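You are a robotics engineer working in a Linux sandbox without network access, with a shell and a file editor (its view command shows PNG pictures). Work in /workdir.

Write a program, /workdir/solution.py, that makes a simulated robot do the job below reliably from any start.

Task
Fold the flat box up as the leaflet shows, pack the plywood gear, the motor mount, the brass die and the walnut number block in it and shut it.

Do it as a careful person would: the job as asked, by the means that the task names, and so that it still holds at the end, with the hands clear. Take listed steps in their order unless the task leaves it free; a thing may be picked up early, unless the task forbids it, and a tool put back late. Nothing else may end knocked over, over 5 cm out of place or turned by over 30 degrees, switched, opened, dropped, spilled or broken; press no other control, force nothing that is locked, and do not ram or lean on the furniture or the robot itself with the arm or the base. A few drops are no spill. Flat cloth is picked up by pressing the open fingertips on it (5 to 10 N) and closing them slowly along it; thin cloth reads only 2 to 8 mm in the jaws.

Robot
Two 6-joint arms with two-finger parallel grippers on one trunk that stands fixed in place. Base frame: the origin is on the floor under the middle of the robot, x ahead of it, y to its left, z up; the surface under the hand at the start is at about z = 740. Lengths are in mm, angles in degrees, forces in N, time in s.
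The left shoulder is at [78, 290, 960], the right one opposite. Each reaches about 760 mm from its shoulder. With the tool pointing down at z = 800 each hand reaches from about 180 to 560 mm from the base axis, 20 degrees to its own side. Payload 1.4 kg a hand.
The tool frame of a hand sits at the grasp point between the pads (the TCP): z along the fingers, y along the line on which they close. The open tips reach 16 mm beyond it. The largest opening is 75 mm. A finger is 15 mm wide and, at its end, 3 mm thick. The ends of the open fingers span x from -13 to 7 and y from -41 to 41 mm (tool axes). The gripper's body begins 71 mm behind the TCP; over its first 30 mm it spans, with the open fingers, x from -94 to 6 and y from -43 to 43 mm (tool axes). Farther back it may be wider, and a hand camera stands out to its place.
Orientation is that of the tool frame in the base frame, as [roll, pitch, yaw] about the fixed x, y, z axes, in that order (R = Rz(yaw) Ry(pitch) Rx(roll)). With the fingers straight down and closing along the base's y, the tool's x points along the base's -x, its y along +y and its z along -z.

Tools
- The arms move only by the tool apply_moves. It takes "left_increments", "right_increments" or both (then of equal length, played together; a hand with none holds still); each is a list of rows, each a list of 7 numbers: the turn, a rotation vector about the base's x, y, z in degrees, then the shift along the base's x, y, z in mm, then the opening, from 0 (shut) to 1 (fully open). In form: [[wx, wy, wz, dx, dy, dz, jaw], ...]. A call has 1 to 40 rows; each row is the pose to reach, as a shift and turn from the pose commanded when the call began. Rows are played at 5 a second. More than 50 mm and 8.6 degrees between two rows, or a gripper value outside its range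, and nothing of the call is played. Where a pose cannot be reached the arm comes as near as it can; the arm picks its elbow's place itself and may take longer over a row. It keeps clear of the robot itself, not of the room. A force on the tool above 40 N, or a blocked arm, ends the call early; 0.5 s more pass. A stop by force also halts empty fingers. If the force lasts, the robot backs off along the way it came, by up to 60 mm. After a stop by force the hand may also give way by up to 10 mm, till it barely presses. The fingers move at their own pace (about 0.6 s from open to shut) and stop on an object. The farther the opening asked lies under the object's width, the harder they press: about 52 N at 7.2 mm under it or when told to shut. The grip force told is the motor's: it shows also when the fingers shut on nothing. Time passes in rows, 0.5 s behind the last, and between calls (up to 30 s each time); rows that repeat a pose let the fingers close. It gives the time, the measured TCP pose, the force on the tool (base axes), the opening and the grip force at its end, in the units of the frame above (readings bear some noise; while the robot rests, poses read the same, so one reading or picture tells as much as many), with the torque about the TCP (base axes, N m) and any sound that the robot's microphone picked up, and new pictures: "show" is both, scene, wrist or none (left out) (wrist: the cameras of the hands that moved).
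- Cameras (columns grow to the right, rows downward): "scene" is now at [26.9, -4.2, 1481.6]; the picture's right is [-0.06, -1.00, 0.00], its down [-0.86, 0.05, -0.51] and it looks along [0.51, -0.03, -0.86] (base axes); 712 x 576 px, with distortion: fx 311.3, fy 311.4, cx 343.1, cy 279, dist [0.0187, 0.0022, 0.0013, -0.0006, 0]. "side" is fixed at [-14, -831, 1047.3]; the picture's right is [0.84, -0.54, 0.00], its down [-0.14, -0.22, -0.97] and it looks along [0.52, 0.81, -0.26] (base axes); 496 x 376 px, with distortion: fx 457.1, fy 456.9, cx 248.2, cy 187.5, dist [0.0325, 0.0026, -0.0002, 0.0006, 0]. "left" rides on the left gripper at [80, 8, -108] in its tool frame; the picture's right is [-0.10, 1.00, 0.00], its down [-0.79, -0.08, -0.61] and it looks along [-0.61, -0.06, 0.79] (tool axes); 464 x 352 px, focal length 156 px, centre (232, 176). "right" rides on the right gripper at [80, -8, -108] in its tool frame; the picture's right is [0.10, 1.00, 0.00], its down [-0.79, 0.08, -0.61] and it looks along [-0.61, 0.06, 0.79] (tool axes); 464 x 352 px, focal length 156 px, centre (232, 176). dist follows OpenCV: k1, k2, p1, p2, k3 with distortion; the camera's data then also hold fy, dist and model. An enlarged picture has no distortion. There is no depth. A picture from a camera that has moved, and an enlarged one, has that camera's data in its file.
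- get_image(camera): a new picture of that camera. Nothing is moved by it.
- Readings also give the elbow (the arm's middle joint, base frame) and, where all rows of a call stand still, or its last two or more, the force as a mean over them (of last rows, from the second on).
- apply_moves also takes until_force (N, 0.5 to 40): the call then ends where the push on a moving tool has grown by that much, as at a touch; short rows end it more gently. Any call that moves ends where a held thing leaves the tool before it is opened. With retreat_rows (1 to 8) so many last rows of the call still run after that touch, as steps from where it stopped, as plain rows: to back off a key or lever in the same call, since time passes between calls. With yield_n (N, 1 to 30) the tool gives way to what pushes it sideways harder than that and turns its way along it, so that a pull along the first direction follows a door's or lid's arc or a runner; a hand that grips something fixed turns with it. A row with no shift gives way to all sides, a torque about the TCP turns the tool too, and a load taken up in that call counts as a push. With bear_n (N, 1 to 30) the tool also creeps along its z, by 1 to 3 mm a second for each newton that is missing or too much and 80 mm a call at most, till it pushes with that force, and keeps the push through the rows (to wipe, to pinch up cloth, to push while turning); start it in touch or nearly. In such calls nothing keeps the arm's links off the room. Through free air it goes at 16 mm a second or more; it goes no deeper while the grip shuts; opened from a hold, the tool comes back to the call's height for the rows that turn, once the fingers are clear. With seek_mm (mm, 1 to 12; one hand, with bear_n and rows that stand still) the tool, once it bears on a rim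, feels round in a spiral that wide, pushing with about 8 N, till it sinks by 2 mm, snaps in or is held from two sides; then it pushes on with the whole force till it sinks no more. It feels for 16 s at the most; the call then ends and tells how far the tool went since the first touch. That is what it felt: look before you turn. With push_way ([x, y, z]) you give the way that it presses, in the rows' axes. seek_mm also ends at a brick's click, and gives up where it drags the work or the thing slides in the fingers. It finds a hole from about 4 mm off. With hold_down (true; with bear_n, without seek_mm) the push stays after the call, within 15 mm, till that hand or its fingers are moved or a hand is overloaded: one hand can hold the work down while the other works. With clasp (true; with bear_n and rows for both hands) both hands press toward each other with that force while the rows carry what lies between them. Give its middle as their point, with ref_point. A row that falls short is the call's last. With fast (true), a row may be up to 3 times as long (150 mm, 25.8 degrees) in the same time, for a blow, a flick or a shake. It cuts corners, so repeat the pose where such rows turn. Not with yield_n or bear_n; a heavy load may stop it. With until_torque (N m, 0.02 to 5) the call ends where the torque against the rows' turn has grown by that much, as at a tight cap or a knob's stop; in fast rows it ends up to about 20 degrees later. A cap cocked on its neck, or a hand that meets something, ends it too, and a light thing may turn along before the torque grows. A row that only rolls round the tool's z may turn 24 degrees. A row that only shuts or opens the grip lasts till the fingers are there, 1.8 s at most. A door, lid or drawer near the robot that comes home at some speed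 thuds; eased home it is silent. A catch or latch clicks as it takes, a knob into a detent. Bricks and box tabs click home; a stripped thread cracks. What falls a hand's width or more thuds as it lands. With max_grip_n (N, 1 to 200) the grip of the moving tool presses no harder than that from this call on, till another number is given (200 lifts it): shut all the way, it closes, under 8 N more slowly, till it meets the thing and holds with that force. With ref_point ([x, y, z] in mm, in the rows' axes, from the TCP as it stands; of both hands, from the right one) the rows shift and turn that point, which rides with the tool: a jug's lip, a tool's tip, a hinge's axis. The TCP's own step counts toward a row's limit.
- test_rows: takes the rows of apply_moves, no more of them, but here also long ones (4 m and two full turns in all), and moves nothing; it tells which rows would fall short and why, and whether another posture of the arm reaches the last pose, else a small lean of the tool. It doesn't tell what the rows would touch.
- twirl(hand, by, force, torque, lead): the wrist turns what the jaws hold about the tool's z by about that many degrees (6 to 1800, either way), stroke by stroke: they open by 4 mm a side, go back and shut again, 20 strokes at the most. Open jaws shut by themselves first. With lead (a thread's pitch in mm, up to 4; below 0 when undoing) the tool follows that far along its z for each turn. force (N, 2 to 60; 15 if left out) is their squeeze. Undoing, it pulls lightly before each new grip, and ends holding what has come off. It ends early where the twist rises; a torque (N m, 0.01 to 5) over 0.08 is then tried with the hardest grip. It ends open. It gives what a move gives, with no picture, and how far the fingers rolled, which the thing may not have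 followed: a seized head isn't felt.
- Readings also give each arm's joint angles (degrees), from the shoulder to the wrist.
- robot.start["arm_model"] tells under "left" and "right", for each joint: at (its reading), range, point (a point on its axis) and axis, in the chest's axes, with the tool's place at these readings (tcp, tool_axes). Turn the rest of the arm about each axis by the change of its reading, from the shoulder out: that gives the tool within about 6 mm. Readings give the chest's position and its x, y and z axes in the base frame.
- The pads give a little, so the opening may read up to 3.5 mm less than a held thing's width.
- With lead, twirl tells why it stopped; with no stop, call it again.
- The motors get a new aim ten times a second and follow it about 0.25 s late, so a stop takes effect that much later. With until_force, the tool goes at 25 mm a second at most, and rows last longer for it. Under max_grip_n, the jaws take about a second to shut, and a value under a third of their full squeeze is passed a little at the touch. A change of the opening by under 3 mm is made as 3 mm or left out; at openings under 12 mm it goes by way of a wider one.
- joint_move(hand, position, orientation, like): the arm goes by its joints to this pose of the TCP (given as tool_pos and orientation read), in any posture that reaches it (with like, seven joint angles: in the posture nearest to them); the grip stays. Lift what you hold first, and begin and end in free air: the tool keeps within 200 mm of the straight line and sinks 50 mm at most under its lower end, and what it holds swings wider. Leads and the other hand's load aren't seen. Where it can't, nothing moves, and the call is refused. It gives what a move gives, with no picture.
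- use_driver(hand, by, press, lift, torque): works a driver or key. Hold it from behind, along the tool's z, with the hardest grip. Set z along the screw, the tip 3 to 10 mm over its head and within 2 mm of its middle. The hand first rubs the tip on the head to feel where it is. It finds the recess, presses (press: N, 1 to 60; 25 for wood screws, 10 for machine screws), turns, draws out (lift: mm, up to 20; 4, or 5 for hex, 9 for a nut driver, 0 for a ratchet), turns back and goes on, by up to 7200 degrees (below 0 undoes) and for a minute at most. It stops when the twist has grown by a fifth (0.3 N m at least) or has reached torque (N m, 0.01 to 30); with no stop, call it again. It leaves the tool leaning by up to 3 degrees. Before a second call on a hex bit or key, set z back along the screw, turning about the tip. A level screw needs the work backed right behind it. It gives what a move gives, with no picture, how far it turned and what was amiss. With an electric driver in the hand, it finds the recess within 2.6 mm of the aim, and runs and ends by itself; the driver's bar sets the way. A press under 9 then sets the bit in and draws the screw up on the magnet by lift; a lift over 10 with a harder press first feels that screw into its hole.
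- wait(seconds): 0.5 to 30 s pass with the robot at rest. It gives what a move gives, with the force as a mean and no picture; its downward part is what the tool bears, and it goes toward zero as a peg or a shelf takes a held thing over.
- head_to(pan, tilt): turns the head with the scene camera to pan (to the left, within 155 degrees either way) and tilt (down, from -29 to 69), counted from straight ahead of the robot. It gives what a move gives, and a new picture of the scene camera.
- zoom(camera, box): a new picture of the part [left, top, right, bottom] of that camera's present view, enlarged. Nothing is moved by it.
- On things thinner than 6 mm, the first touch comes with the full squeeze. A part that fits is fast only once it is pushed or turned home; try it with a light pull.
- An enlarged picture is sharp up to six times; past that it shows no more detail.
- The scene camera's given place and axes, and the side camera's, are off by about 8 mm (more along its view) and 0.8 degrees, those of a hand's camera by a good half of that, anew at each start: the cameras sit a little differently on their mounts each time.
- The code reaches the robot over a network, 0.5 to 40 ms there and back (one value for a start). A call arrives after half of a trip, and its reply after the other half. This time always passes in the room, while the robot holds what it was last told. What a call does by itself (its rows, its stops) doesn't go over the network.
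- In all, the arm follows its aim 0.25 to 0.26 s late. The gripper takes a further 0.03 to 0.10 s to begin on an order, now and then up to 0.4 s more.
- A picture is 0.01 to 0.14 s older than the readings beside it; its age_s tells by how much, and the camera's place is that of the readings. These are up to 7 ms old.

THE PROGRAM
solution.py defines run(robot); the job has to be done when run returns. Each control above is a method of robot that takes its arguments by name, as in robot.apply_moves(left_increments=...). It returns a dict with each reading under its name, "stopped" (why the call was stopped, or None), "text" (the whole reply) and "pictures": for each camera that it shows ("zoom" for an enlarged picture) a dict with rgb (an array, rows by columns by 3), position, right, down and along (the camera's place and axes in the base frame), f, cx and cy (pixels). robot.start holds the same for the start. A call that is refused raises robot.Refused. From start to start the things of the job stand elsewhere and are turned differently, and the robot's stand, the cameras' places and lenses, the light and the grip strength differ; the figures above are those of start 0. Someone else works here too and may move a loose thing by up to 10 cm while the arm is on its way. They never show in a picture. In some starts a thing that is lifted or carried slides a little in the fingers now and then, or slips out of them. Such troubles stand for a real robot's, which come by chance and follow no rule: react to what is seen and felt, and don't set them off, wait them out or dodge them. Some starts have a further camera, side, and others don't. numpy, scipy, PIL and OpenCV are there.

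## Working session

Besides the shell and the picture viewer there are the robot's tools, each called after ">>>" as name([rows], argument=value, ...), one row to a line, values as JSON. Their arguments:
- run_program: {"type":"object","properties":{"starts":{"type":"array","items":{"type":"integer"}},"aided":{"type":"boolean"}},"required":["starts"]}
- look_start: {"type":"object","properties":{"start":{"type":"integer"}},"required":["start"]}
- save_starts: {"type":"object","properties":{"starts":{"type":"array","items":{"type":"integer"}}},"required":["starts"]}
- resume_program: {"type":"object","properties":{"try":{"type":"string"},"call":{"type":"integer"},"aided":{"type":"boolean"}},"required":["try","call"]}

Start 0 reads:
t: 0.0
left_tool_pos: [300.3, 148.9, 979.5]
left_orientation: [179.8, 0.7, 179.1]
left_contact_force: [-0.1, -0.9, -0.3]
left_wrist_torque: [0.0, -0.04, -0.01]
left_gripper_width: 75.0
left_grip_force: 0.1
left_joint angles: [28.4, 10.4, 0.0, 93.2, 75.9, 90.5, 27.5]
left_elbow: [119.9, 267.9, 1220.1]
right_tool_pos: [358.9, -163.2, 950.1]
right_orientation: [179.3, 0.0, -179.5]
right_contact_force: [-0.9, -0.1, -0.7]
right_wrist_torque: [0.02, -0.03, -0.01]
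right_gripper_width: 75.0
right_grip_force: 0.2
right_joint angles: [21.5, 21.4, 0.0, 85.8, 72.5, 89.3, 21.1]
right_elbow: [168.0, -257.1, 1206.0]
chest position: [0.0, -0.0, 960.0]
chest axes: [[1.0, 0.0, 0.0], [0.0, 1.0, 0.0], [0.0, 0.0, 1.0]]
head pan, tilt: [-3.3, 59.1]
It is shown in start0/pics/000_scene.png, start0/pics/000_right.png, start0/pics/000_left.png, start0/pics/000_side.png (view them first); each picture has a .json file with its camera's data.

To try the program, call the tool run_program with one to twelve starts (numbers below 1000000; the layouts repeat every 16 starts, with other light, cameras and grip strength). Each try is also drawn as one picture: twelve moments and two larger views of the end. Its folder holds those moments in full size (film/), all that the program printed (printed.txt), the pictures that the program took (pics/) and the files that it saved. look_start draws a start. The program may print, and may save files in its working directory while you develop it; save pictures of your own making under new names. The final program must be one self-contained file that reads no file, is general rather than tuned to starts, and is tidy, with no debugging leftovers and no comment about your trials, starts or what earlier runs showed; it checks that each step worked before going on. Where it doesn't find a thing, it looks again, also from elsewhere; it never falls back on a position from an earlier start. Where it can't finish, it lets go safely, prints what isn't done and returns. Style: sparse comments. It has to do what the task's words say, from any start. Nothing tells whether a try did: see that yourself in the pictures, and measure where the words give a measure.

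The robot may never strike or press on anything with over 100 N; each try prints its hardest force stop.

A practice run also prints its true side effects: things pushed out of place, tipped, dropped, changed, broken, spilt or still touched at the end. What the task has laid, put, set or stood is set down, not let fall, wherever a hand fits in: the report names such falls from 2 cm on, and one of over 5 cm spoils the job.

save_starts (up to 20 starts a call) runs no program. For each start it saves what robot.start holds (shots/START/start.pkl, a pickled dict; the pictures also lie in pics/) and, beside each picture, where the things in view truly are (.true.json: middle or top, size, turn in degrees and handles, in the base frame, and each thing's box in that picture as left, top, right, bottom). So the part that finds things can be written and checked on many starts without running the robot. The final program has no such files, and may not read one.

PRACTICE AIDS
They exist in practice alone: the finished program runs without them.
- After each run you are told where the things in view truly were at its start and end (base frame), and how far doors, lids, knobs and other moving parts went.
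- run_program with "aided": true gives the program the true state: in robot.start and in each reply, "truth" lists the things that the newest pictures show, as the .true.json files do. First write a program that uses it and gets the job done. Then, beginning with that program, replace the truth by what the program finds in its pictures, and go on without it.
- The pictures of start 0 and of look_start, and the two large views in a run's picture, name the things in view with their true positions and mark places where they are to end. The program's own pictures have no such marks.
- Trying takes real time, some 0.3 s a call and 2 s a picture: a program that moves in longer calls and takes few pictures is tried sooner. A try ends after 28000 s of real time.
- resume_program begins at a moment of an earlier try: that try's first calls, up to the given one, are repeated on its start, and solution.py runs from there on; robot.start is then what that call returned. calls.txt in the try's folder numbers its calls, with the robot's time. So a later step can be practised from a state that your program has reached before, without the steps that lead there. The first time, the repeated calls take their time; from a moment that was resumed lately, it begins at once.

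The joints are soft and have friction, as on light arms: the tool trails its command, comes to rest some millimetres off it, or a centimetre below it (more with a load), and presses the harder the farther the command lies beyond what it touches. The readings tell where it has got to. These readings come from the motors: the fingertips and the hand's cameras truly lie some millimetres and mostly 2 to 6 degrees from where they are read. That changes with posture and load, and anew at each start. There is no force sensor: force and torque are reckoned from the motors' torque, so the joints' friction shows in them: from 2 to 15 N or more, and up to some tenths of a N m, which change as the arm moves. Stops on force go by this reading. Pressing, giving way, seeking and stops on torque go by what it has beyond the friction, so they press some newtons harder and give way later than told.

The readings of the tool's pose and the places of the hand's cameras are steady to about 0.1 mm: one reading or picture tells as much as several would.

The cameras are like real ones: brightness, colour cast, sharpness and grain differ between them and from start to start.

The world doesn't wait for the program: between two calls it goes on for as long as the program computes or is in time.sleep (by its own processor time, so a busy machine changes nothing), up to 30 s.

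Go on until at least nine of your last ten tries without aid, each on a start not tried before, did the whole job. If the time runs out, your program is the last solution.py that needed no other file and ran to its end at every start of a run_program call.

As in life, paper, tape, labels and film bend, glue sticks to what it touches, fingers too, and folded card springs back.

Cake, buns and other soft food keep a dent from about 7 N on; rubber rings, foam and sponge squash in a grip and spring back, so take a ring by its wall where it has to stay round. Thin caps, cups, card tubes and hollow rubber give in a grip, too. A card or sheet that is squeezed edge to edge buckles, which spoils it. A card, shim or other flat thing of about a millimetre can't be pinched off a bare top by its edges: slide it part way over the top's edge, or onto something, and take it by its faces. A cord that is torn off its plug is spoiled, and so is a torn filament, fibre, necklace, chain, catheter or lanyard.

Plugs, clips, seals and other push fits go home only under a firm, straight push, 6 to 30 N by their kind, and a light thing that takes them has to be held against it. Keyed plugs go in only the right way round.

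```bash
cd /workdir; ls -laR . | head -100; nproc; free -g; python3 -V; python3 -c "import numpy, scipy, cv2, PIL; print(numpy.__version__, scipy.__version__, cv2.__version__, PIL.__version__)"
```

```text
.:
total 16
drwxr-xr-x  4 agent agent 4096 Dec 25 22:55 .
drwxr-xr-x 22 root  root  4096 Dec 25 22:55 ..
drwxr-xr-x  2 agent agent 4096 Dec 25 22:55 pics
drwxr-xr-x  3 agent agent 4096 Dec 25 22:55 start0

./pics:
total 8
drwxr-xr-x 2 agent agent 4096 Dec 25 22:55 .
drwxr-xr-x 4 agent agent 4096 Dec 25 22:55 ..

./start0:
total 12
drwxr-xr-x 3 agent agent 4096 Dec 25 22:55 .
drwxr-xr-x 4 agent agent 4096 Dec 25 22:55 ..
drwxr-xr-x 2 agent agent 4096 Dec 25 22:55 pics

./start0/pics:
total 1244
drwxr-xr-x 2 agent agent   4096 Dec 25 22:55 .
drwxr-xr-x 3 agent agent   4096 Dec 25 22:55 ..
-rw-r--r-- 1 agent agent    197 Jan  1  1970 000_left.json
-rw-r--r-- 1 agent agent 249032 Jan  1  1970 000_left.png
-rw-r--r-- 1 agent agent    195 Jan  1  1970 000_right.json
-rw-r--r-- 1 agent agent 244541 Jan  1  1970 000_right.png
-rw-r--r-- 1 agent agent    273 Jan  1  1970 000_scene.json
-rw-r--r-- 1 agent agent 521452 Jan  1  1970 000_scene.png
-rw-r--r-- 1 agent agent    275 Jan  1  1970 000_side.json
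-rw-r--r-- 1 agent agent 226999 Jan  1  1970 000_side.png
2
               total        used        free      shared  buff/cache   available
Mem:               3           0           3           0           0           3
Swap:              0           0           0
Python 3.13.15
2.3.5 1.16.1 4.12.0 12.3.0
```

View /workdir/start0/pics/000_scene.png

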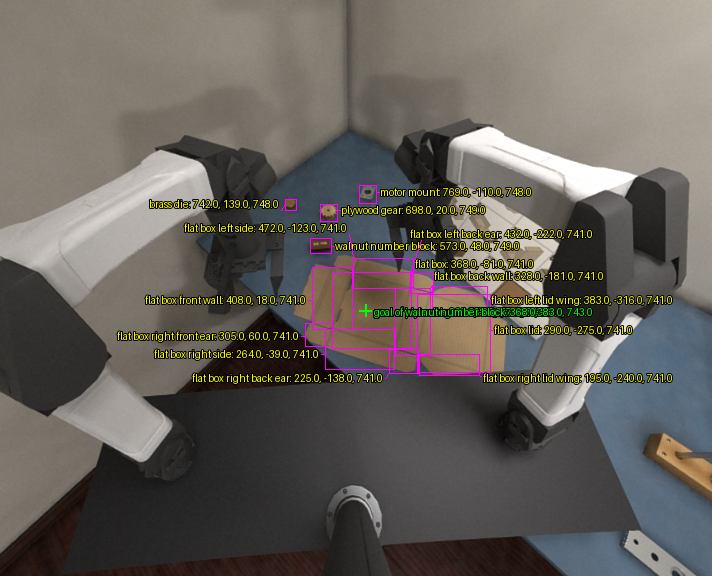

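View /workdir/start0/pics/000_right.png

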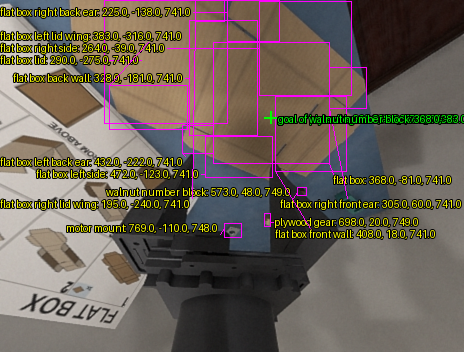

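View /workdir/start0/pics/000_left.png

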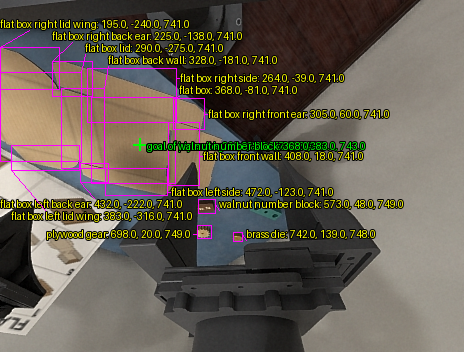

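View /workdir/start0/pics/000_side.png

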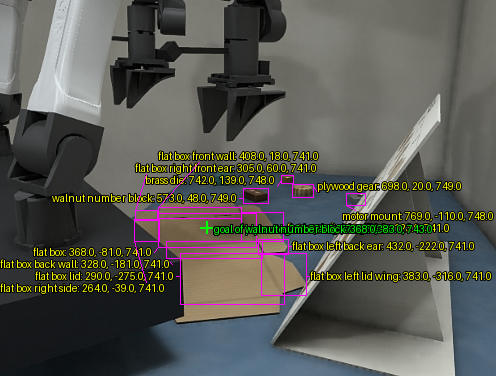

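>>> save_starts(starts=[0,1,2,3,4,5,6,7,8,9,10,11,12,13,14,15])

```text
shots/0: start.pkl, pics/000_scene.true.json, pics/000_right.true.json, pics/000_left.true.json, pics/000_side.true.json
shots/1: start.pkl, pics/000_scene.true.json, pics/000_right.true.json, pics/000_left.true.json, pics/000_side.true.json
shots/2: start.pkl, pics/000_scene.true.json, pics/000_right.true.json, pics/000_left.true.json, pics/000_side.true.json
shots/3: start.pkl, pics/000_scene.true.json, pics/000_right.true.json, pics/000_left.true.json, pics/000_side.true.json
shots/4: start.pkl, pics/000_scene.true.json, pics/000_right.true.json, pics/000_left.true.json, pics/000_side.true.json
shots/5: start.pkl, pics/000_scene.true.json, pics/000_right.true.json, pics/000_left.true.json, pics/000_side.true.json
shots/6: start.pkl, pics/000_scene.true.json, pics/000_right.true.json, pics/000_left.true.json, pics/000_side.true.json
shots/7: start.pkl, pics/000_scene.true.json, pics/000_right.true.json, pics/000_left.true.json, pics/000_side.true.json
shots/8: start.pkl, pics/000_scene.true.json, pics/000_right.true.json, pics/000_left.true.json, pics/000_side.true.json
shots/9: start.pkl, pics/000_scene.true.json, pics/000_right.true.json, pics/000_left.true.json, pics/000_side.true.json
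shots/10: start.pkl, pics/000_scene.true.json, pics/000_right.true.json, pics/000_left.true.json, pics/000_side.true.json
shots/11: start.pkl, pics/000_scene.true.json, pics/000_right.true.json, pics/000_left.true.json, pics/000_side.true.json
shots/12: start.pkl, pics/000_scene.true.json, pics/000_right.true.json, pics/000_left.true.json, pics/000_side.true.json
shots/13: start.pkl, pics/000_scene.true.json, pics/000_right.true.json, pics/000_left.true.json, pics/000_side.true.json
shots/14: start.pkl, pics/000_scene.true.json, pics/000_right.true.json, pics/000_left.true.json, pics/000_side.true.json
shots/15: start.pkl, pics/000_scene.true.json, pics/000_right.true.json, pics/000_left.true.json, pics/000_side.true.json
```

```bash
cd /workdir; ls -R shots | head -40; cat start0/pics/*.json
```

```text
shots:
0
1
10
11
12
13
14
15
2
3
4
5
6
7
8
9

shots/0:
pics
start.pkl

shots/0/pics:
000_left.json
000_left.png
000_left.true.json
000_right.json
000_right.png
000_right.true.json
000_scene.json
000_scene.png
000_scene.true.json
000_side.json
000_side.png
000_side.true.json

shots/1:
pics
start.pkl

{"position": [219.6, 157.7, 1085.1], "right": [0.1138, 0.9935, 0.0041], "down": [0.7775, -0.0916, 0.6223], "along": [0.6185, -0.0677, -0.7828], "f": 155.9, "cx": 232.0, "cy": 176.0, "age_s": 0.024}{"position": [279.9, -173.5, 1057.8], "right": [-0.1049, 0.9944, 0.0116], "down": [0.7863, 0.0758, 0.6131], "along": [0.6088, 0.0734, -0.79], "f": 155.9, "cx": 232.0, "cy": 176.0, "age_s": 0.045}{"position": [26.9, -4.2, 1481.6], "right": [-0.0579, -0.9983, 0.0], "down": [-0.8567, 0.0497, -0.5135], "along": [0.5126, -0.0297, -0.8581], "f": 311.3, "cx": 343.1, "cy": 279.0, "fy": 311.4, "dist": [0.0187, 0.0022, 0.0013, -0.0006, 0], "model": "radial", "age_s": 0.033}{"position": [-14.0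, -831.0, 1047.3], "right": [0.8419, -0.5397, 0.0], "down": [-0.1388, -0.2165, -0.9664], "along": [0.5216, 0.8135, -0.2572], "f": 457.1, "cx": 248.2, "cy": 187.5, "fy": 456.9, "dist": [0.0325, 0.0026, -0.0002, 0.0006, 0], "model": "radial", "age_s": 0.035}
```

```bash
cd /workdir; python3 -c "
import json
d=json.load(open('shots/0/pics/000_scene.true.json'))
for t in (d if isinstance(d,list) else d.items()): print(t)
import pickle
s=pickle.load(open('shots/0/start.pkl','rb'))
for k,v in s.items():
    if k=='pictures':
        for c,p in v.items(): print(c,{a:(b if a!='rgb' else b.shape) for a,b in p.items()})
    else: print(k,':',v)
"
python3 -c "
from PIL import Image
for b in range(4):
    im=Image.new('RGB',(712*2,576*2))
    for i in range(4):
        im.paste(Image.open(f'/workdir/shots/{b*4+i}/pics/000_scene.png'),((i%2)*712,(i//2)*576))
    im.save(f'/tmp/m{b}.png')
"
```

```text
('time_s', 0.0)
('things', [{'name': 'flat box', 'centre': [368.0, -81.0, 741.0], 'size': [173.0, 163.0, 3.0], 'yaw': 158.0, 'tilt': 0, 'foot_top_z': [740.0, 743.0], 'box': [332, 272, 411, 348]}, {'name': 'plywood gear', 'centre': [698.0, 20.0, 749.0], 'size': [51.0, 50.0, 18.0], 'yaw': 1.0, 'tilt': 0, 'foot_top_z': [740.0, 758.0], 'box': [320, 204, 337, 221]}, {'name': 'flat box inside', 'top': [368.0, -83.0, 743.0], 'size': [146.0, 126.0], 'yaw': 158.0}, {'name': 'motor mount', 'centre': [769.0, -110.0, 748.0], 'size': [56.0, 40.0, 16.0], 'yaw': 160.0, 'tilt': 0, 'foot_top_z': [740.0, 756.0], 'box': [359, 185, 376, 203]}, {'name': 'brass die', 'centre': [742.0, 139.0, 748.0], 'size': [34.0, 34.0, 16.0], 'yaw': -130.0, 'tilt': 0, 'foot_top_z': [740.0, 756.0], 'box': [285, 199, 296, 210]}, {'name': 'walnut number block', 'centre': [573.0, 48.0, 749.0], 'size': [58.0, 36.0, 18.0], 'yaw':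 91.0, 'tilt': 0, 'foot_top_z': [740.0, 758.0], 'box': [310, 238, 331, 253]}, {'name': 'flat box back wall', 'centre': [328.0, -181.0, 741.0], 'moves': 'turns', 'axis': [-0.93, 0.37, 0.0], 'pivot': [338.0, -157.0, 741.0], 'now': -0.0, 'shut_open': [90.0, 0.0], 'box': [395, 288, 430, 355]}, {'name': 'flat box left back ear', 'centre': [432.0, -222.0, 741.0], 'handles': [[415.0, -239.0, 741.0]], 'moves': 'turns', 'axis': [-0.93, 0.37, 0.0], 'pivot': [444.0, -196.0, 741.0], 'now': 0.0, 'shut_open': [90.0, 0.0], 'box': [410, 273, 433, 293]}, {'name': 'flat box left side', 'centre': [472.0, -123.0, 741.0], 'moves': 'turns', 'axis': [-0.37, -0.93, 0.0], 'pivot': [449.0, -114.0, 741.0], 'now': 0.0, 'shut_open': [90.0, 0.0], 'box': [353, 258, 413, 288]}, {'name': 'flat box lid', 'centre': [290.0, -275.0, 741.0], 'moves': 'turns', 'axis': [-0.93, 0.37, 0.0], 'pivot': [319.0, -204.0, 741.0], 'now': 0.0, 'shut_open': [90.0, 0.0], 'box': [417, 294, 490, 372]}, {'name': 'flat box right back ear', 'centre': [225.0, -138.0, 741.0], 'handles': [[220.0, -160.0, 741.0]], 'moves': 'turns', 'axis': [-0.93, 0.37, 0.0], 'pivot': [235.0, -112.0, 741.0], 'now': 0.0, 'shut_open': [90.0, 0.0], 'box': [389, 349, 418, 373]}, {'name': 'flat box right front ear', 'centre': [305.0, 60.0, 741.0], 'handles': [[317.0, 80.0, 741.0]], 'moves': 'turns', 'axis': [0.93, -0.37, 0.0], 'pivot': [293.0, 33.0, 741.0], 'now': -0.0, 'shut_open': [90.0, 0.0], 'box': [305, 323, 332, 346]}, {'name': 'flat box right side', 'centre': [264.0, -39.0, 741.0], 'moves': 'turns', 'axis': [0.37, 0.93, 0.0], 'pivot': [288.0, -49.0, 741.0], 'now': 0.0, 'shut_open': [90.0, 0.0], 'box': [325, 329, 394, 369]}, {'name': 'flat box left lid wing', 'centre': [383.0, -316.0, 741.0], 'handles': [[393.0, -333.0, 741.0]], 'moves': 'turns',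 'axis': [-0.37, -0.93, 0.0], 'pivot': [366.0, -306.0, 741.0], 'now': 0.0, 'shut_open': [90.0, 0.0], 'box': [432, 286, 487, 310]}, {'name': 'flat box right lid wing', 'centre': [195.0, -240.0, 741.0], 'handles': [[176.0, -246.0, 741.0]], 'moves': 'turns', 'axis': [0.37, 0.93, 0.0], 'pivot': [214.0, -245.0, 741.0], 'now': 0.0, 'shut_open': [90.0, 0.0], 'box': [419, 354, 479, 375]}, {'name': 'flat box front wall', 'centre': [408.0, 18.0, 741.0], 'moves': 'turns', 'axis': [0.93, -0.37, 0.0], 'pivot': [399.0, -6.0, 741.0], 'now': -0.0, 'shut_open': [90.0, 0.0], 'box': [312, 267, 352, 329]}])
stopped : None
text : t: 0.0
left_tool_pos: [300.3, 148.9, 979.5]
left_orientation: [179.8, 0.7, 179.1]
left_contact_force: [-0.1, -0.9, -0.3]
left_wrist_torque: [0.0, -0.04, -0.01]
left_gripper_width: 75.0
left_grip_force: 0.1
left_joint angles: [28.4, 10.4, 0.0, 93.2, 75.9, 90.5, 27.5]
left_elbow: [119.9, 267.9, 1220.1]
right_tool_pos: [358.9, -163.2, 950.1]
right_orientation: [179.3, 0.0, -179.5]
right_contact_force: [-0.9, -0.1, -0.7]
right_wrist_torque: [0.02, -0.03, -0.01]
right_gripper_width: 75.0
right_grip_force: 0.2
right_joint angles: [21.5, 21.4, 0.0, 85.8, 72.5, 89.3, 21.1]
right_elbow: [168.0, -257.1, 1206.0]
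chest position: [0.0, -0.0, 960.0]
chest axes: [[1.0, 0.0, 0.0], [0.0, 1.0, 0.0], [0.0, 0.0, 1.0]]
head pan, tilt: [-3.3, 59.1]
t : 0.0
left_tool_pos : [300.3, 148.9, 979.5]
left_orientation : [179.8, 0.7, 179.1]
left_contact_force : [-0.1, -0.9, -0.3]
left_wrist_torque : [0.0, -0.04, -0.01]
left_gripper_width : 75.0
left_grip_force : 0.1
left_joint angles : [28.4, 10.4, 0.0, 93.2, 75.9, 90.5, 27.5]
left_elbow : [119.9, 267.9, 1220.1]
right_tool_pos : [358.9, -163.2, 950.1]
right_orientation : [179.3, 0.0, -179.5]
right_contact_force : [-0.9, -0.1, -0.7]
right_wrist_torque : [0.02, -0.03, -0.01]
right_gripper_width : 75.0
right_grip_force : 0.2
right_joint angles : [21.5, 21.4, 0.0, 85.8, 72.5, 89.3, 21.1]
right_elbow : [168.0, -257.1, 1206.0]
chest position : [0.0, -0.0, 960.0]
chest axes : [[1.0, 0.0, 0.0], [0.0, 1.0, 0.0], [0.0, 0.0, 1.0]]
head pan, tilt : [-3.3, 59.1]
scene {'position': array([  26.9,   -4.2, 1481.6]), 'right': array([-0.0579, -0.9983,  0.    ]), 'down': array([-0.8567,  0.0497, -0.5135]), 'along': array([ 0.5126, -0.0297, -0.8581]), 'f': 311.3, 'cx': 343.1, 'cy': 279.0, 'fy': 311.4, 'dist': array([ 0.0187,  0.0022,  0.0013, -0.0006,  0.    ]), 'model': 'radial', 'age_s': 0.033, 'rgb': (576, 712, 3)}
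right {'position': array([ 279.9, -173.5, 1057.8]), 'right': array([-0.1049,  0.9944,  0.0116]), 'down': array([0.7863, 0.0758, 0.6131]), 'along': array([ 0.6088,  0.0734, -0.79  ]), 'f': 155.9, 'cx': 232.0, 'cy': 176.0, 'age_s': 0.045, 'rgb': (352, 464, 3)}
left {'position': array([ 219.6,  157.7, 1085.1]), 'right': array([0.1138, 0.9935, 0.0041]), 'down': array([ 0.7775, -0.0916,  0.6223]), 'along': array([ 0.6185, -0.0677, -0.7828]), 'f': 155.9, 'cx': 232.0, 'cy': 176.0, 'age_s': 0.024, 'rgb': (352, 464, 3)}
side {'position': array([ -14. , -831. , 1047.3]), 'right': array([ 0.8419, -0.5397,  0.    ]), 'down': array([-0.1388, -0.2165, -0.9664]), 'along': array([ 0.5216,  0.8135, -0.2572]), 'f': 457.1, 'cx': 248.2, 'cy': 187.5, 'fy': 456.9, 'dist': array([ 0.0325,  0.0026, -0.0002,  0.0006,  0.    ]), 'model': 'radial', 'age_s': 0.035, 'rgb': (376, 496, 3)}
arm_model : {'left': {'at': [28.37, 10.4, 0.0, 93.18, 75.89, 90.51, 27.48], 'range': [[-148.0, 173.0], [-88.0, 118.0], [0.0, 0.0], [2.0, 175.0], [-88.0, 88.0], [2.0, 178.0], [-118.0, 118.0]], 'point': [[60.0, 300.0, -40.9], [77.6, 290.5, 0.0], [77.6, 290.5, 0.0], [119.5, 267.8, 259.7], [341.5, 148.0, 260.5], [376.9, 128.9, 186.8], [342.5, 147.8, 151.2]], 'axis': [[0.0, 0.0, -1.0], [0.4751, 0.8799, 0.0], [0.0, 0.0, 0.0], [0.4751, 0.8799, 0.0], [0.4751, 0.8799, 0.0], [0.8799, -0.4751, 0.0093], [-0.0124, -0.0034, 0.9999]], 'slides': [False, False, False, False, False, False, False], 'tcp': [300.2, 148.9, 19.6], 'tool_axes': [[-0.9998, 0.0154, -0.0123], [0.0154, 0.9999, 0.0036], [0.0124, 0.0034, -0.9999]]}, 'right': {'at': [21.52, 21.45, 0.0, 85.83, 72.49, 89.32, 21.05], 'range': [[-148.0, 173.0], [-88.0, 118.0], [0.0, 0.0], [2.0, 175.0], [-88.0, 88.0], [2.0, 178.0], [-118.0, 118.0]], 'point': [[60.0, -300.0, -40.9], [78.6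, -292.6, 0.0], [78.6, -292.6, 0.0], [168.4, -257.2, 245.7], [402.6, -164.9, 230.2], [439.7, -150.3, 156.4], [402.9, -164.4, 120.9]], 'axis': [[0.0, 0.0, 1.0], [-0.3668, 0.9303, 0.0], [0.0, 0.0, 0.0], [-0.3668, 0.9303, 0.0], [-0.3668, 0.9303, 0.0], [-0.9303, -0.3668, -0.004], [-0.0006, 0.0125, -0.9999]], 'slides': [False, False, False, False, False, False, False], 'tcp': [358.8, -163.1, -10.0], 'tool_axes': [[-1.0, -0.0082, 0.0005], [-0.0082, 0.9999, 0.0125], [-0.0006, 0.0125, -0.9999]]}}
```

View /tmp/m0.png

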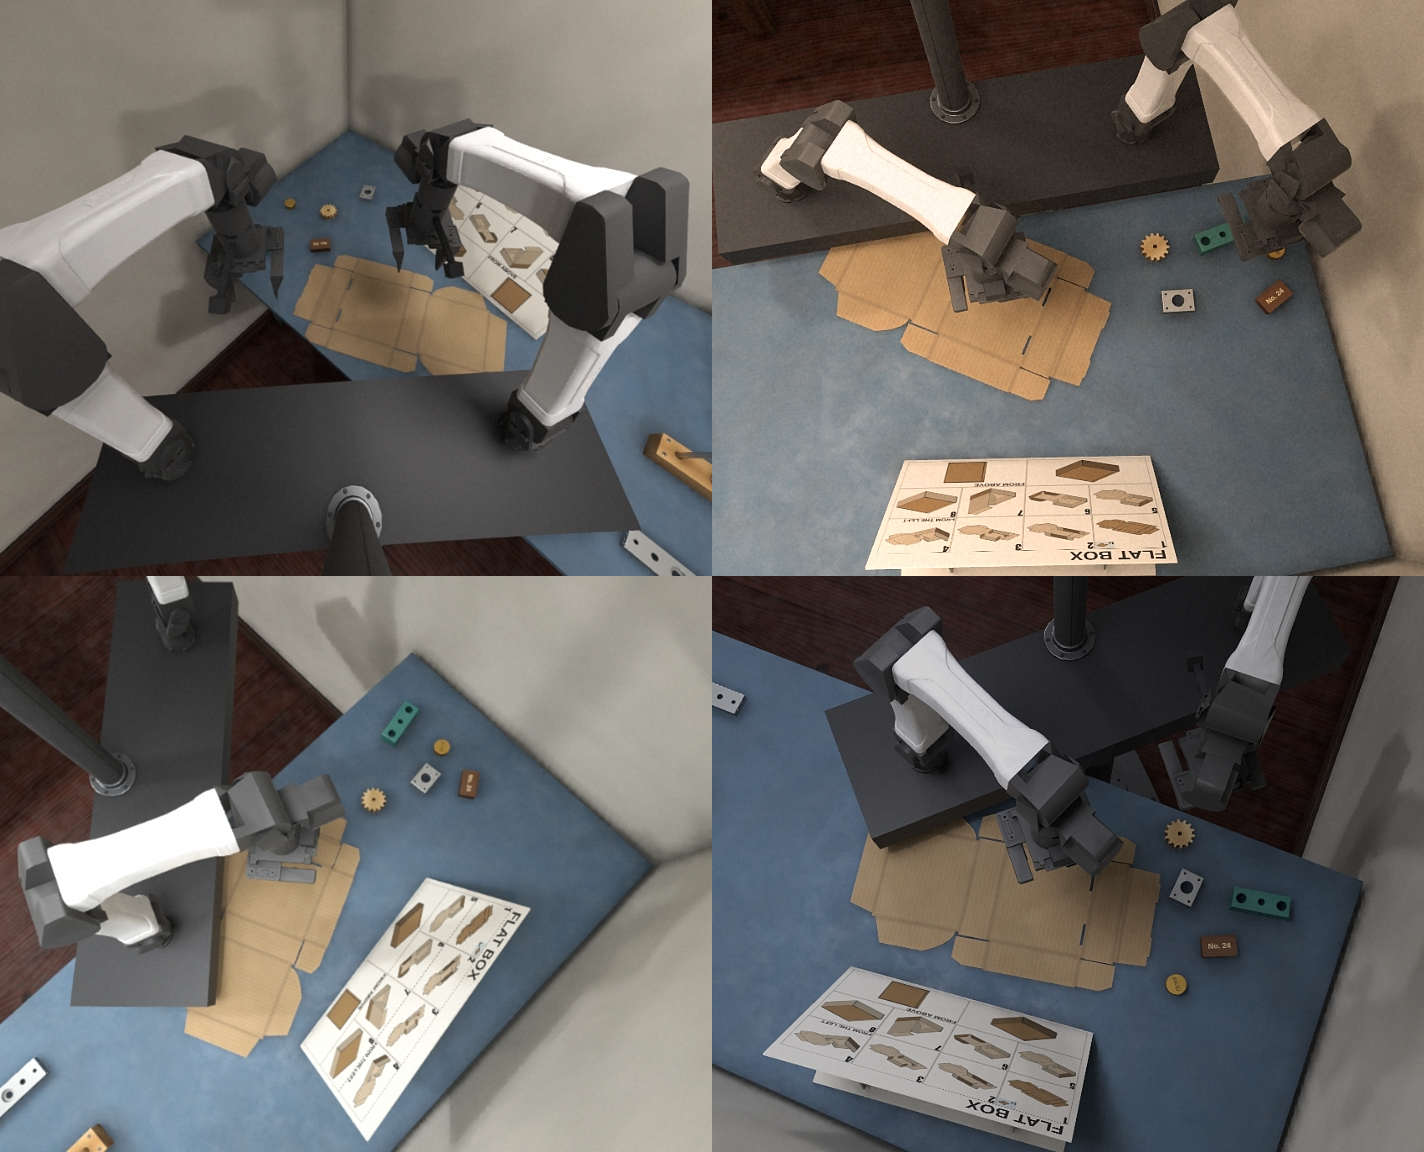

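View /tmp/m1.png

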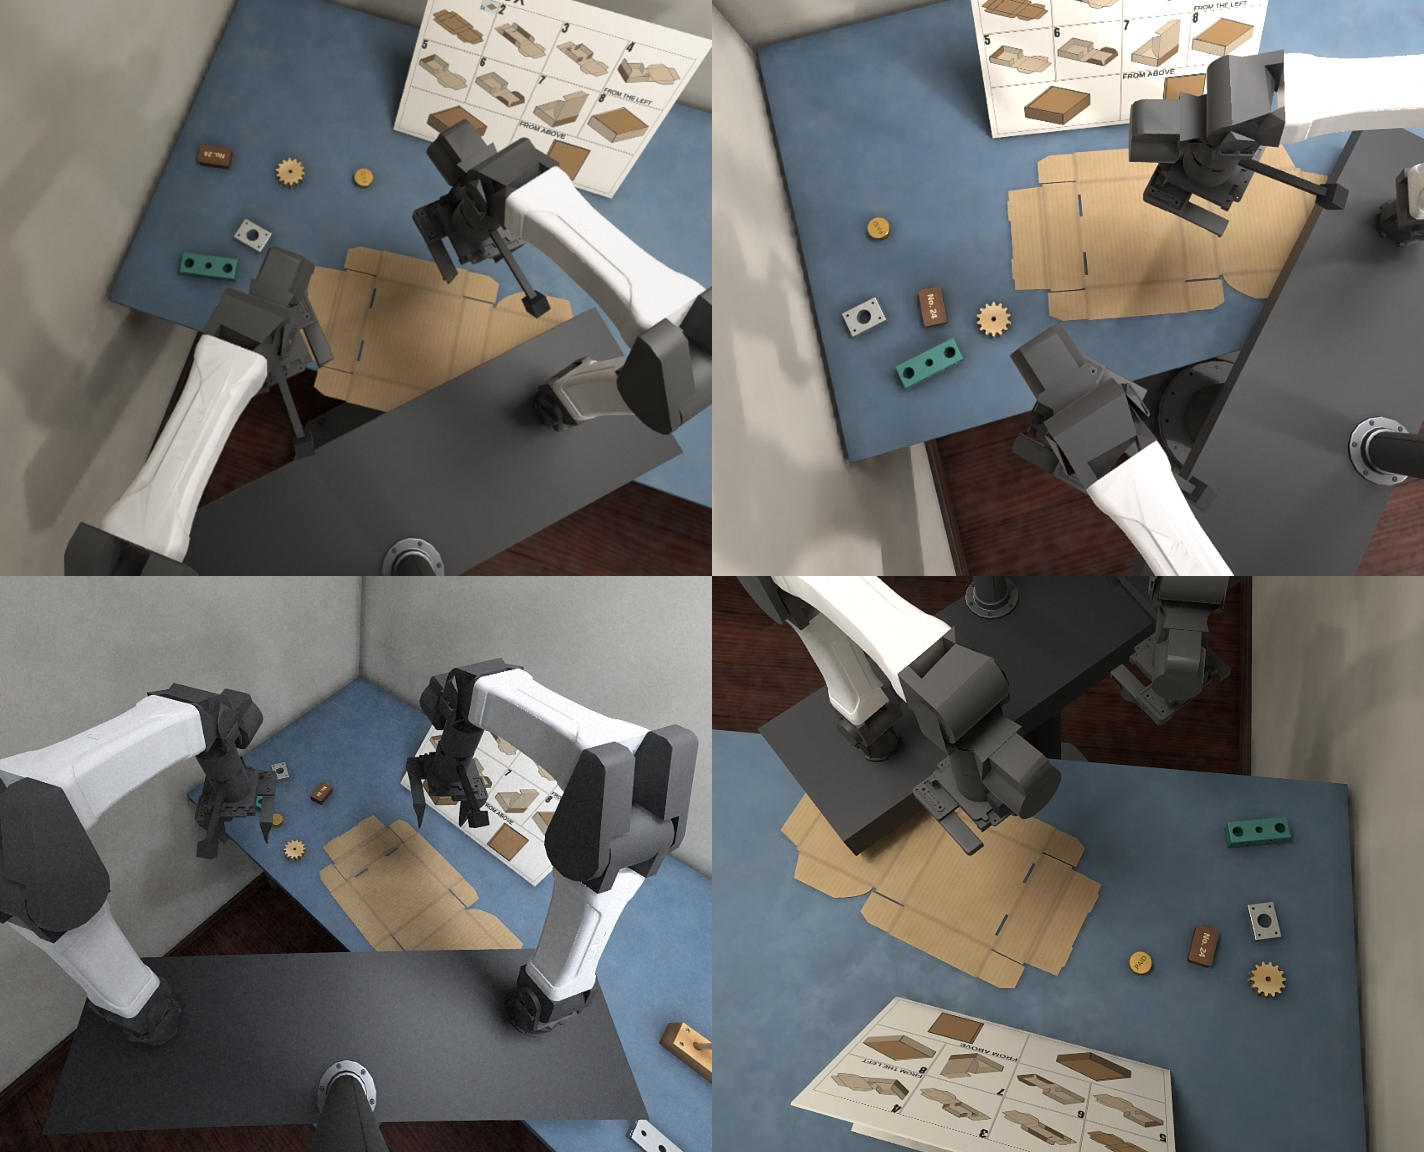

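View /tmp/m2.png

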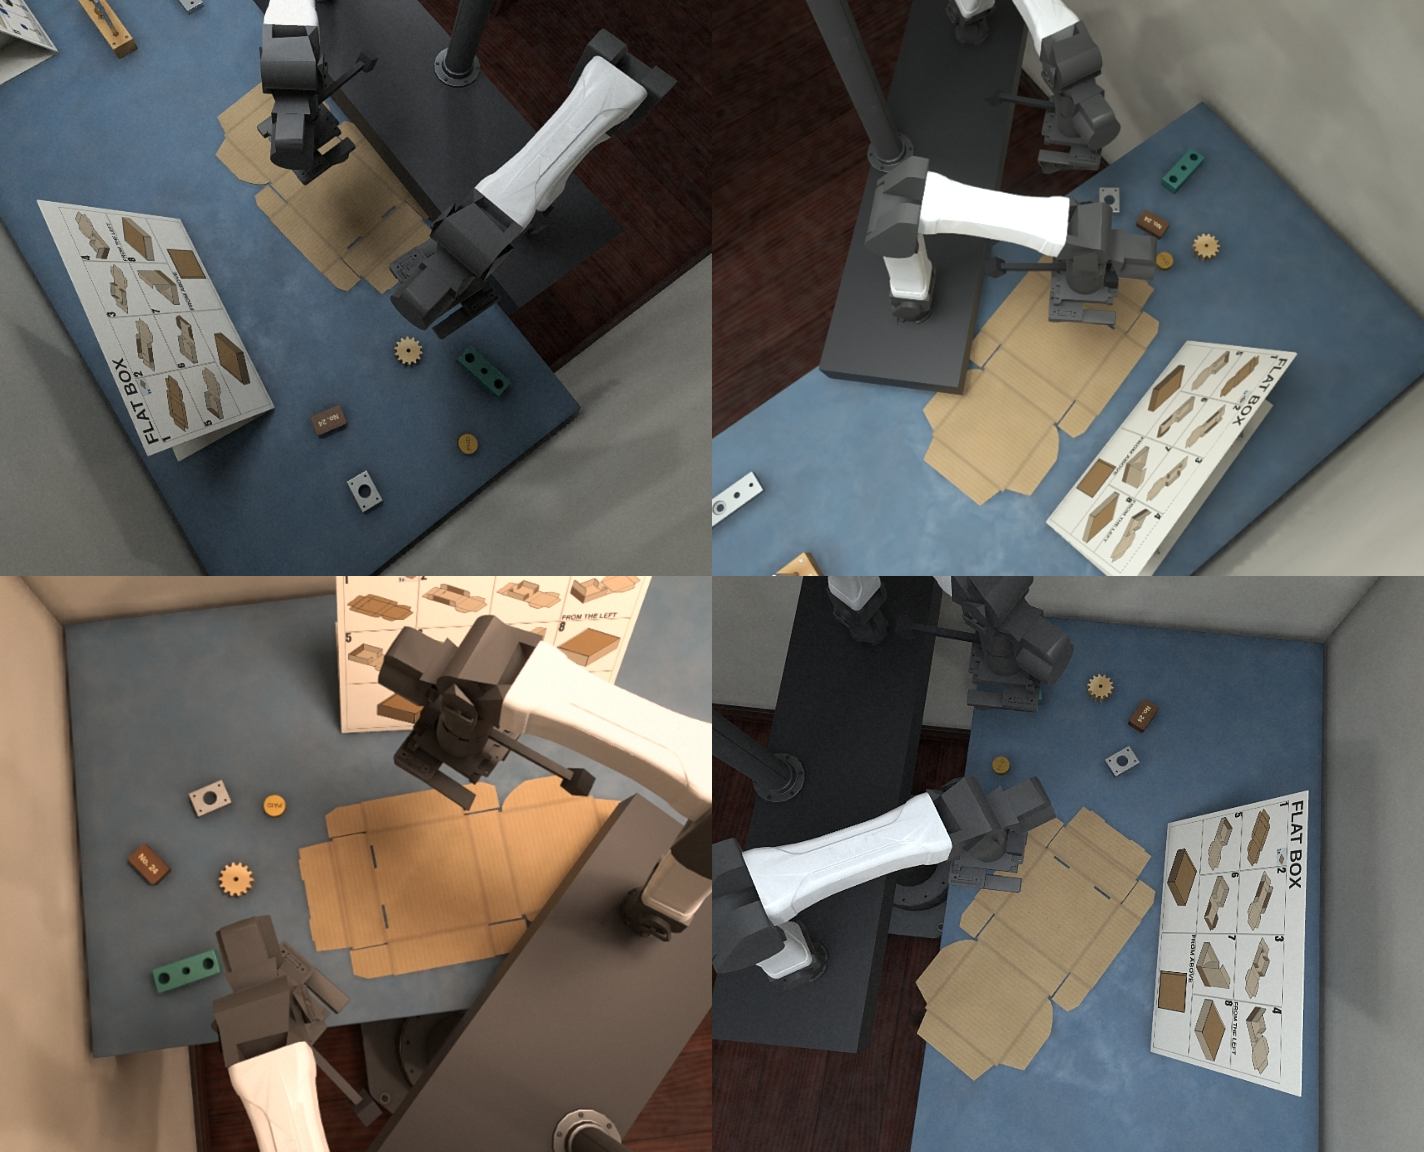

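View /tmp/m3.png

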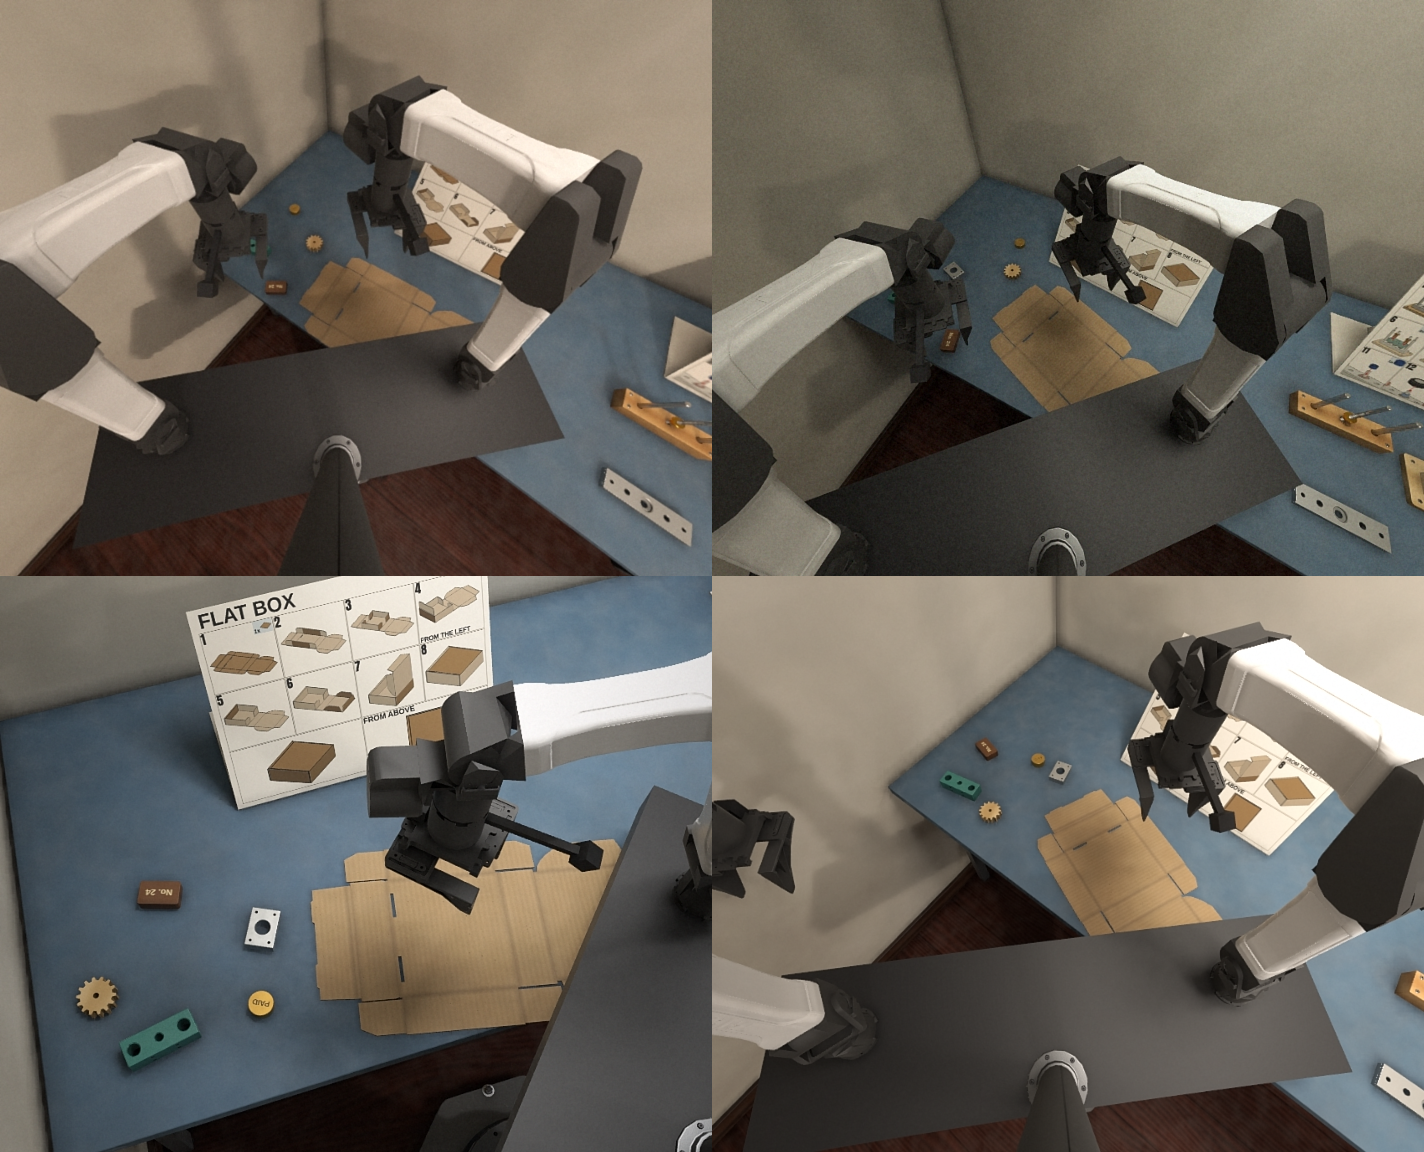

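```bash
cd /workdir; python3 -c "
import json,pickle,glob
import numpy as np
for i in range(16):
    s=pickle.load(open(f'shots/{i}/start.pkl','rb'))
    T={}
    for f in glob.glob(f'shots/{i}/pics/*.true.json'):
        for t in json.load(open(f))['things']: T[t['name']]=t
    p=s['pictures']
    b=T['flat box']
    print(i,'cams',list(p),'scene',p['scene']['position'],p['scene']['rgb'].shape,p['scene']['f'],'head',s.get('head pan, tilt'),'chest',s['chest position'], 'wrist f',p['left']['f'],p['left']['rgb'].shape)
    print('   box',b['centre'],b['size'],b['yaw'],T['flat box inside']['size'] if 'flat box inside' in T else None,[(n[:6],T[n]['centre'][:2],T[n]['size']) for n in T if not n.startswith('flat')])
"
```

```text
0 cams ['scene', 'right', 'left', 'side'] scene [  26.9   -4.2 1481.6] (576, 712, 3) 311.3 head [-3.3, 59.1] chest [0.0, -0.0, 960.0] wrist f 155.9 (352, 464, 3)
   box [368.0, -81.0, 741.0] [173.0, 163.0, 3.0] 158.0 [146.0, 126.0] [('plywoo', [698.0, 20.0], [51.0, 50.0, 18.0]), ('motor ', [769.0, -110.0], [56.0, 40.0, 16.0]), ('brass ', [742.0, 139.0], [34.0, 34.0, 16.0]), ('walnut', [573.0, 48.0], [58.0, 36.0, 18.0])]
1 cams ['scene', 'right', 'left', 'side'] scene [ 651.    54.8 2142.6] (576, 712, 3) 794.7 head None chest [-0.0, 0.1, 960.0] wrist f 155.9 (352, 464, 3)
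   box [308.0, 12.0, 741.0] [173.0, 163.0, 3.0] 148.0 [146.0, 126.0] [('plywoo', [253.0, 311.0], [51.0, 50.0, 18.0]), ('motor ', [359.0, 331.0], [56.0, 40.0, 16.0]), ('brass ', [296.0, 526.0], [34.0, 34.0, 16.0]), ('walnut', [382.0, 502.0], [58.0, 36.0, 18.0]), ('carria', [255.0, 435.0], [96.0, 36.0, 28.0])]
2 cams ['scene', 'right', 'left', 'side'] scene [ 406.6 -365.6 1840.6] (576, 712, 3) 529.4 head None chest [-0.1, 0.0, 959.8] wrist f 155.9 (352, 464, 3)
   box [268.0, -203.0, 741.0] [173.0, 163.0, 3.0] 160.0 [146.0, 126.0] [('plywoo', [465.0, -12.0], [51.0, 50.0, 18.0]), ('motor ', [577.0, 38.0], [56.0, 40.0, 16.0]), ('brass ', [614.0, 110.0], [34.0, 34.0, 16.0]), ('walnut', [670.0, 26.0], [58.0, 36.0, 18.0])]
3 cams ['scene', 'right', 'left', 'side'] scene [ 605.3 -288.7 2091.1] (576, 712, 3) 794.7 head None chest [0.0, 0.0, 960.0] wrist f 155.9 (352, 464, 3)
   box [339.0, -207.0, 741.0] [173.0, 163.0, 3.0] 147.0 [146.0, 126.0] [('plywoo', [324.0, 53.0], [51.0, 50.0, 18.0]), ('motor ', [415.0, 25.0], [56.0, 40.0, 16.0]), ('brass ', [557.0, -60.0], [34.0, 34.0, 16.0]), ('walnut', [527.0, 32.0], [58.0, 36.0, 18.0]), ('carria', [488.0, 127.0], [96.0, 36.0, 28.0])]
4 cams ['scene', 'right', 'left', 'side'] scene [ 176.5   -7.3 1775.8] (576, 712, 3) 596.6 head None chest [-0.1, -0.1, 959.9] wrist f 155.9 (352, 464, 3)
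   box [263.0, -170.0, 741.0] [173.0, 163.0, 3.0] 140.0 [146.0, 126.0] [('plywoo', [624.0, -113.0], [51.0, 50.0, 18.0]), ('motor ', [544.0, 0.0], [56.0, 40.0, 16.0]), ('brass ', [555.0, -229.0], [34.0, 34.0, 16.0]), ('walnut', [715.0, -1.0], [58.0, 36.0, 18.0])]
5 cams ['scene', 'right', 'left', 'side'] scene [ 369.2  157.7 1801.6] (576, 712, 3) 677.5 head None chest [0.1, 0.0, 959.9] wrist f 155.9 (352, 464, 3)
   box [392.0, -136.0, 741.0] [173.0, 163.0, 3.0] 124.0 [146.0, 126.0] [('plywoo', [508.0, 93.0], [51.0, 50.0, 18.0]), ('motor ', [684.0, 187.0], [56.0, 40.0, 16.0]), ('brass ', [739.0, 56.0], [34.0, 34.0, 16.0]), ('walnut', [600.0, 122.0], [58.0, 36.0, 18.0])]
6 cams ['scene', 'right', 'left', 'side'] scene [  24.6   -2.  1479.3] (576, 712, 3) 347.6 head [-1.7, 61.0] chest [0.0, -0.1, 960.2] wrist f 155.9 (352, 464, 3)
   box [341.0, -128.0, 741.0] [173.0, 163.0, 3.0] 126.0 [146.0, 126.0] [('plywoo', [436.0, 114.0], [51.0, 50.0, 18.0]), ('motor ', [688.0, 167.0], [56.0, 40.0, 16.0]), ('brass ', [526.0, 166.0], [34.0, 34.0, 16.0]), ('walnut', [611.0, 50.0], [58.0, 36.0, 18.0]), ('box le', [551.0, -376.0], [420.0, 193.0, 265.0])]
7 cams ['scene', 'right', 'left', 'side'] scene [ 627.8 -395.9 1770.4] (576, 712, 3) 663.3 head None chest [-0.3, 0.0, 960.0] wrist f 155.9 (352, 464, 3)
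   box [292.0, -309.0, 741.0] [173.0, 163.0, 3.0] 115.0 [146.0, 126.0] [('plywoo', [701.0, -64.0], [51.0, 50.0, 18.0]), ('motor ', [635.0, -3.0], [56.0, 40.0, 16.0]), ('brass ', [562.0, -194.0], [34.0, 34.0, 16.0]), ('walnut', [604.0, -102.0], [58.0, 36.0, 18.0]), ('carria', [523.0, 92.0], [96.0, 36.0, 28.0])]
8 cams ['scene', 'right', 'left', 'side'] scene [ 526.3  427.9 1771.3] (576, 712, 3) 549.9 head None chest [0.1, 0.1, 959.9] wrist f 155.9 (352, 464, 3)
   box [261.0, 62.0, 741.0] [173.0, 163.0, 3.0] -172.0 [146.0, 126.0] [('plywoo', [343.0, 376.0], [51.0, 50.0, 18.0]), ('motor ', [551.0, 526.0], [56.0, 40.0, 16.0]), ('brass ', [356.0, 568.0], [34.0, 34.0, 16.0]), ('walnut', [534.0, 392.0], [58.0, 36.0, 18.0]), ('carria', [255.0, 485.0], [96.0, 36.0, 28.0])]
9 cams ['scene', 'right', 'left', 'side'] scene [ 381.  -683.7 2080.5] (576, 712, 3) 730.7 head None chest [-0.1, 0.2, 960.0] wrist f 155.9 (352, 464, 3)
   box [325.0, -293.0, 741.0] [173.0, 163.0, 3.0] 150.0 [146.0, 126.0] [('plywoo', [581.0, -71.0], [51.0, 50.0, 18.0]), ('motor ', [381.0, 7.0], [56.0, 40.0, 16.0]), ('brass ', [502.0, -111.0], [34.0, 34.0, 16.0]), ('walnut', [472.0, -35.0], [58.0, 36.0, 18.0])]
10 cams ['scene', 'right', 'left', 'side'] scene [ 349.3   16.9 1786. ] (576, 712, 3) 671.7 head None chest [-0.0, 0.1, 960.0] wrist f 155.9 (352, 464, 3)
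   box [323.0, -173.0, 741.0] [173.0, 163.0, 3.0] 138.0 [146.0, 126.0] [('plywoo', [554.0, 11.0], [51.0, 50.0, 18.0]), ('motor ', [667.0, -63.0], [56.0, 40.0, 16.0]), ('brass ', [580.0, -116.0], [34.0, 34.0, 16.0]), ('walnut', [675.0, 75.0], [58.0, 36.0, 18.0]), ('carria', [523.0, 163.0], [96.0, 36.0, 28.0]), ('box le', [476.0, -488.0], [420.0, 193.0, 265.0])]
11 cams ['scene', 'right', 'left', 'side'] scene [ 449.  -257.4 1778.9] (576, 712, 3) 554.9 head None chest [-0.1, 0.1, 960.0] wrist f 155.9 (352, 464, 3)
   box [455.0, -164.0, 741.0] [173.0, 163.0, 3.0] 149.0 [146.0, 126.0] [('plywoo', [494.0, 286.0], [51.0, 50.0, 18.0]), ('motor ', [550.0, 135.0], [56.0, 40.0, 16.0]), ('brass ', [316.0, 102.0], [34.0, 34.0, 16.0]), ('walnut', [585.0, 235.0], [58.0, 36.0, 18.0]), ('carria', [355.0, 285.0], [96.0, 36.0, 28.0])]
12 cams ['scene', 'right', 'left', 'side'] scene [  20.5  -11.8 1476.5] (576, 712, 3) 277.5 head [-10.0, 63.3] chest [-0.1, -0.0, 960.0] wrist f 155.9 (352, 464, 3)
   box [261.0, -146.0, 741.0] [173.0, 163.0, 3.0] 138.0 [146.0, 126.0] [('plywoo', [512.0, -19.0], [51.0, 50.0, 18.0]), ('motor ', [647.0, 228.0], [56.0, 40.0, 16.0]), ('brass ', [655.0, 27.0], [34.0, 34.0, 16.0]), ('walnut', [381.0, 106.0], [58.0, 36.0, 18.0]), ('carria', [523.0, 163.0], [96.0, 36.0, 28.0])]
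13 cams ['scene', 'right', 'left', 'side'] scene [  29.3  -23.8 1487.9] (576, 712, 3) 300.7 head [-17.5, 54.3] chest [-0.0, 0.1, 960.2] wrist f 155.9 (352, 464, 3)
   box [333.0, -137.0, 741.0] [173.0, 163.0, 3.0] 116.0 [146.0, 126.0] [('plywoo', [600.0, -73.0], [51.0, 50.0, 18.0]), ('motor ', [658.0, 96.0], [56.0, 40.0, 16.0]), ('brass ', [707.0, -123.0], [34.0, 34.0, 16.0]), ('walnut', [432.0, 135.0], [58.0, 36.0, 18.0]), ('box le', [504.0, -398.0], [420.0, 193.0, 265.0])]
14 cams ['scene', 'right', 'left', 'side'] scene [ 260.4  285.7 1783.4] (576, 712, 3) 794.7 head None chest [-0.0, -0.1, 959.9] wrist f 155.9 (352, 464, 3)
   box [325.0, -154.0, 741.0] [173.0, 163.0, 3.0] 123.0 [146.0, 126.0] [('plywoo', [702.0, 155.0], [51.0, 50.0, 18.0]), ('motor ', [558.0, -33.0], [56.0, 40.0, 16.0]), ('brass ', [504.0, 60.0], [34.0, 34.0, 16.0]), ('walnut', [713.0, -9.0], [58.0, 36.0, 18.0])]
15 cams ['scene', 'right', 'left', 'side'] scene [  21.1   -8.6 1476.6] (576, 712, 3) 359.0 head [-7.3, 63.2] chest [0.1, -0.0, 959.9] wrist f 155.9 (352, 464, 3)
   box [345.0, -180.0, 741.0] [173.0, 163.0, 3.0] 112.0 [146.0, 126.0] [('plywoo', [511.0, 93.0], [51.0, 50.0, 18.0]), ('motor ', [609.0, -89.0], [56.0, 40.0, 16.0]), ('brass ', [656.0, -37.0], [34.0, 34.0, 16.0]), ('walnut', [710.0, 95.0], [58.0, 36.0, 18.0])]
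```

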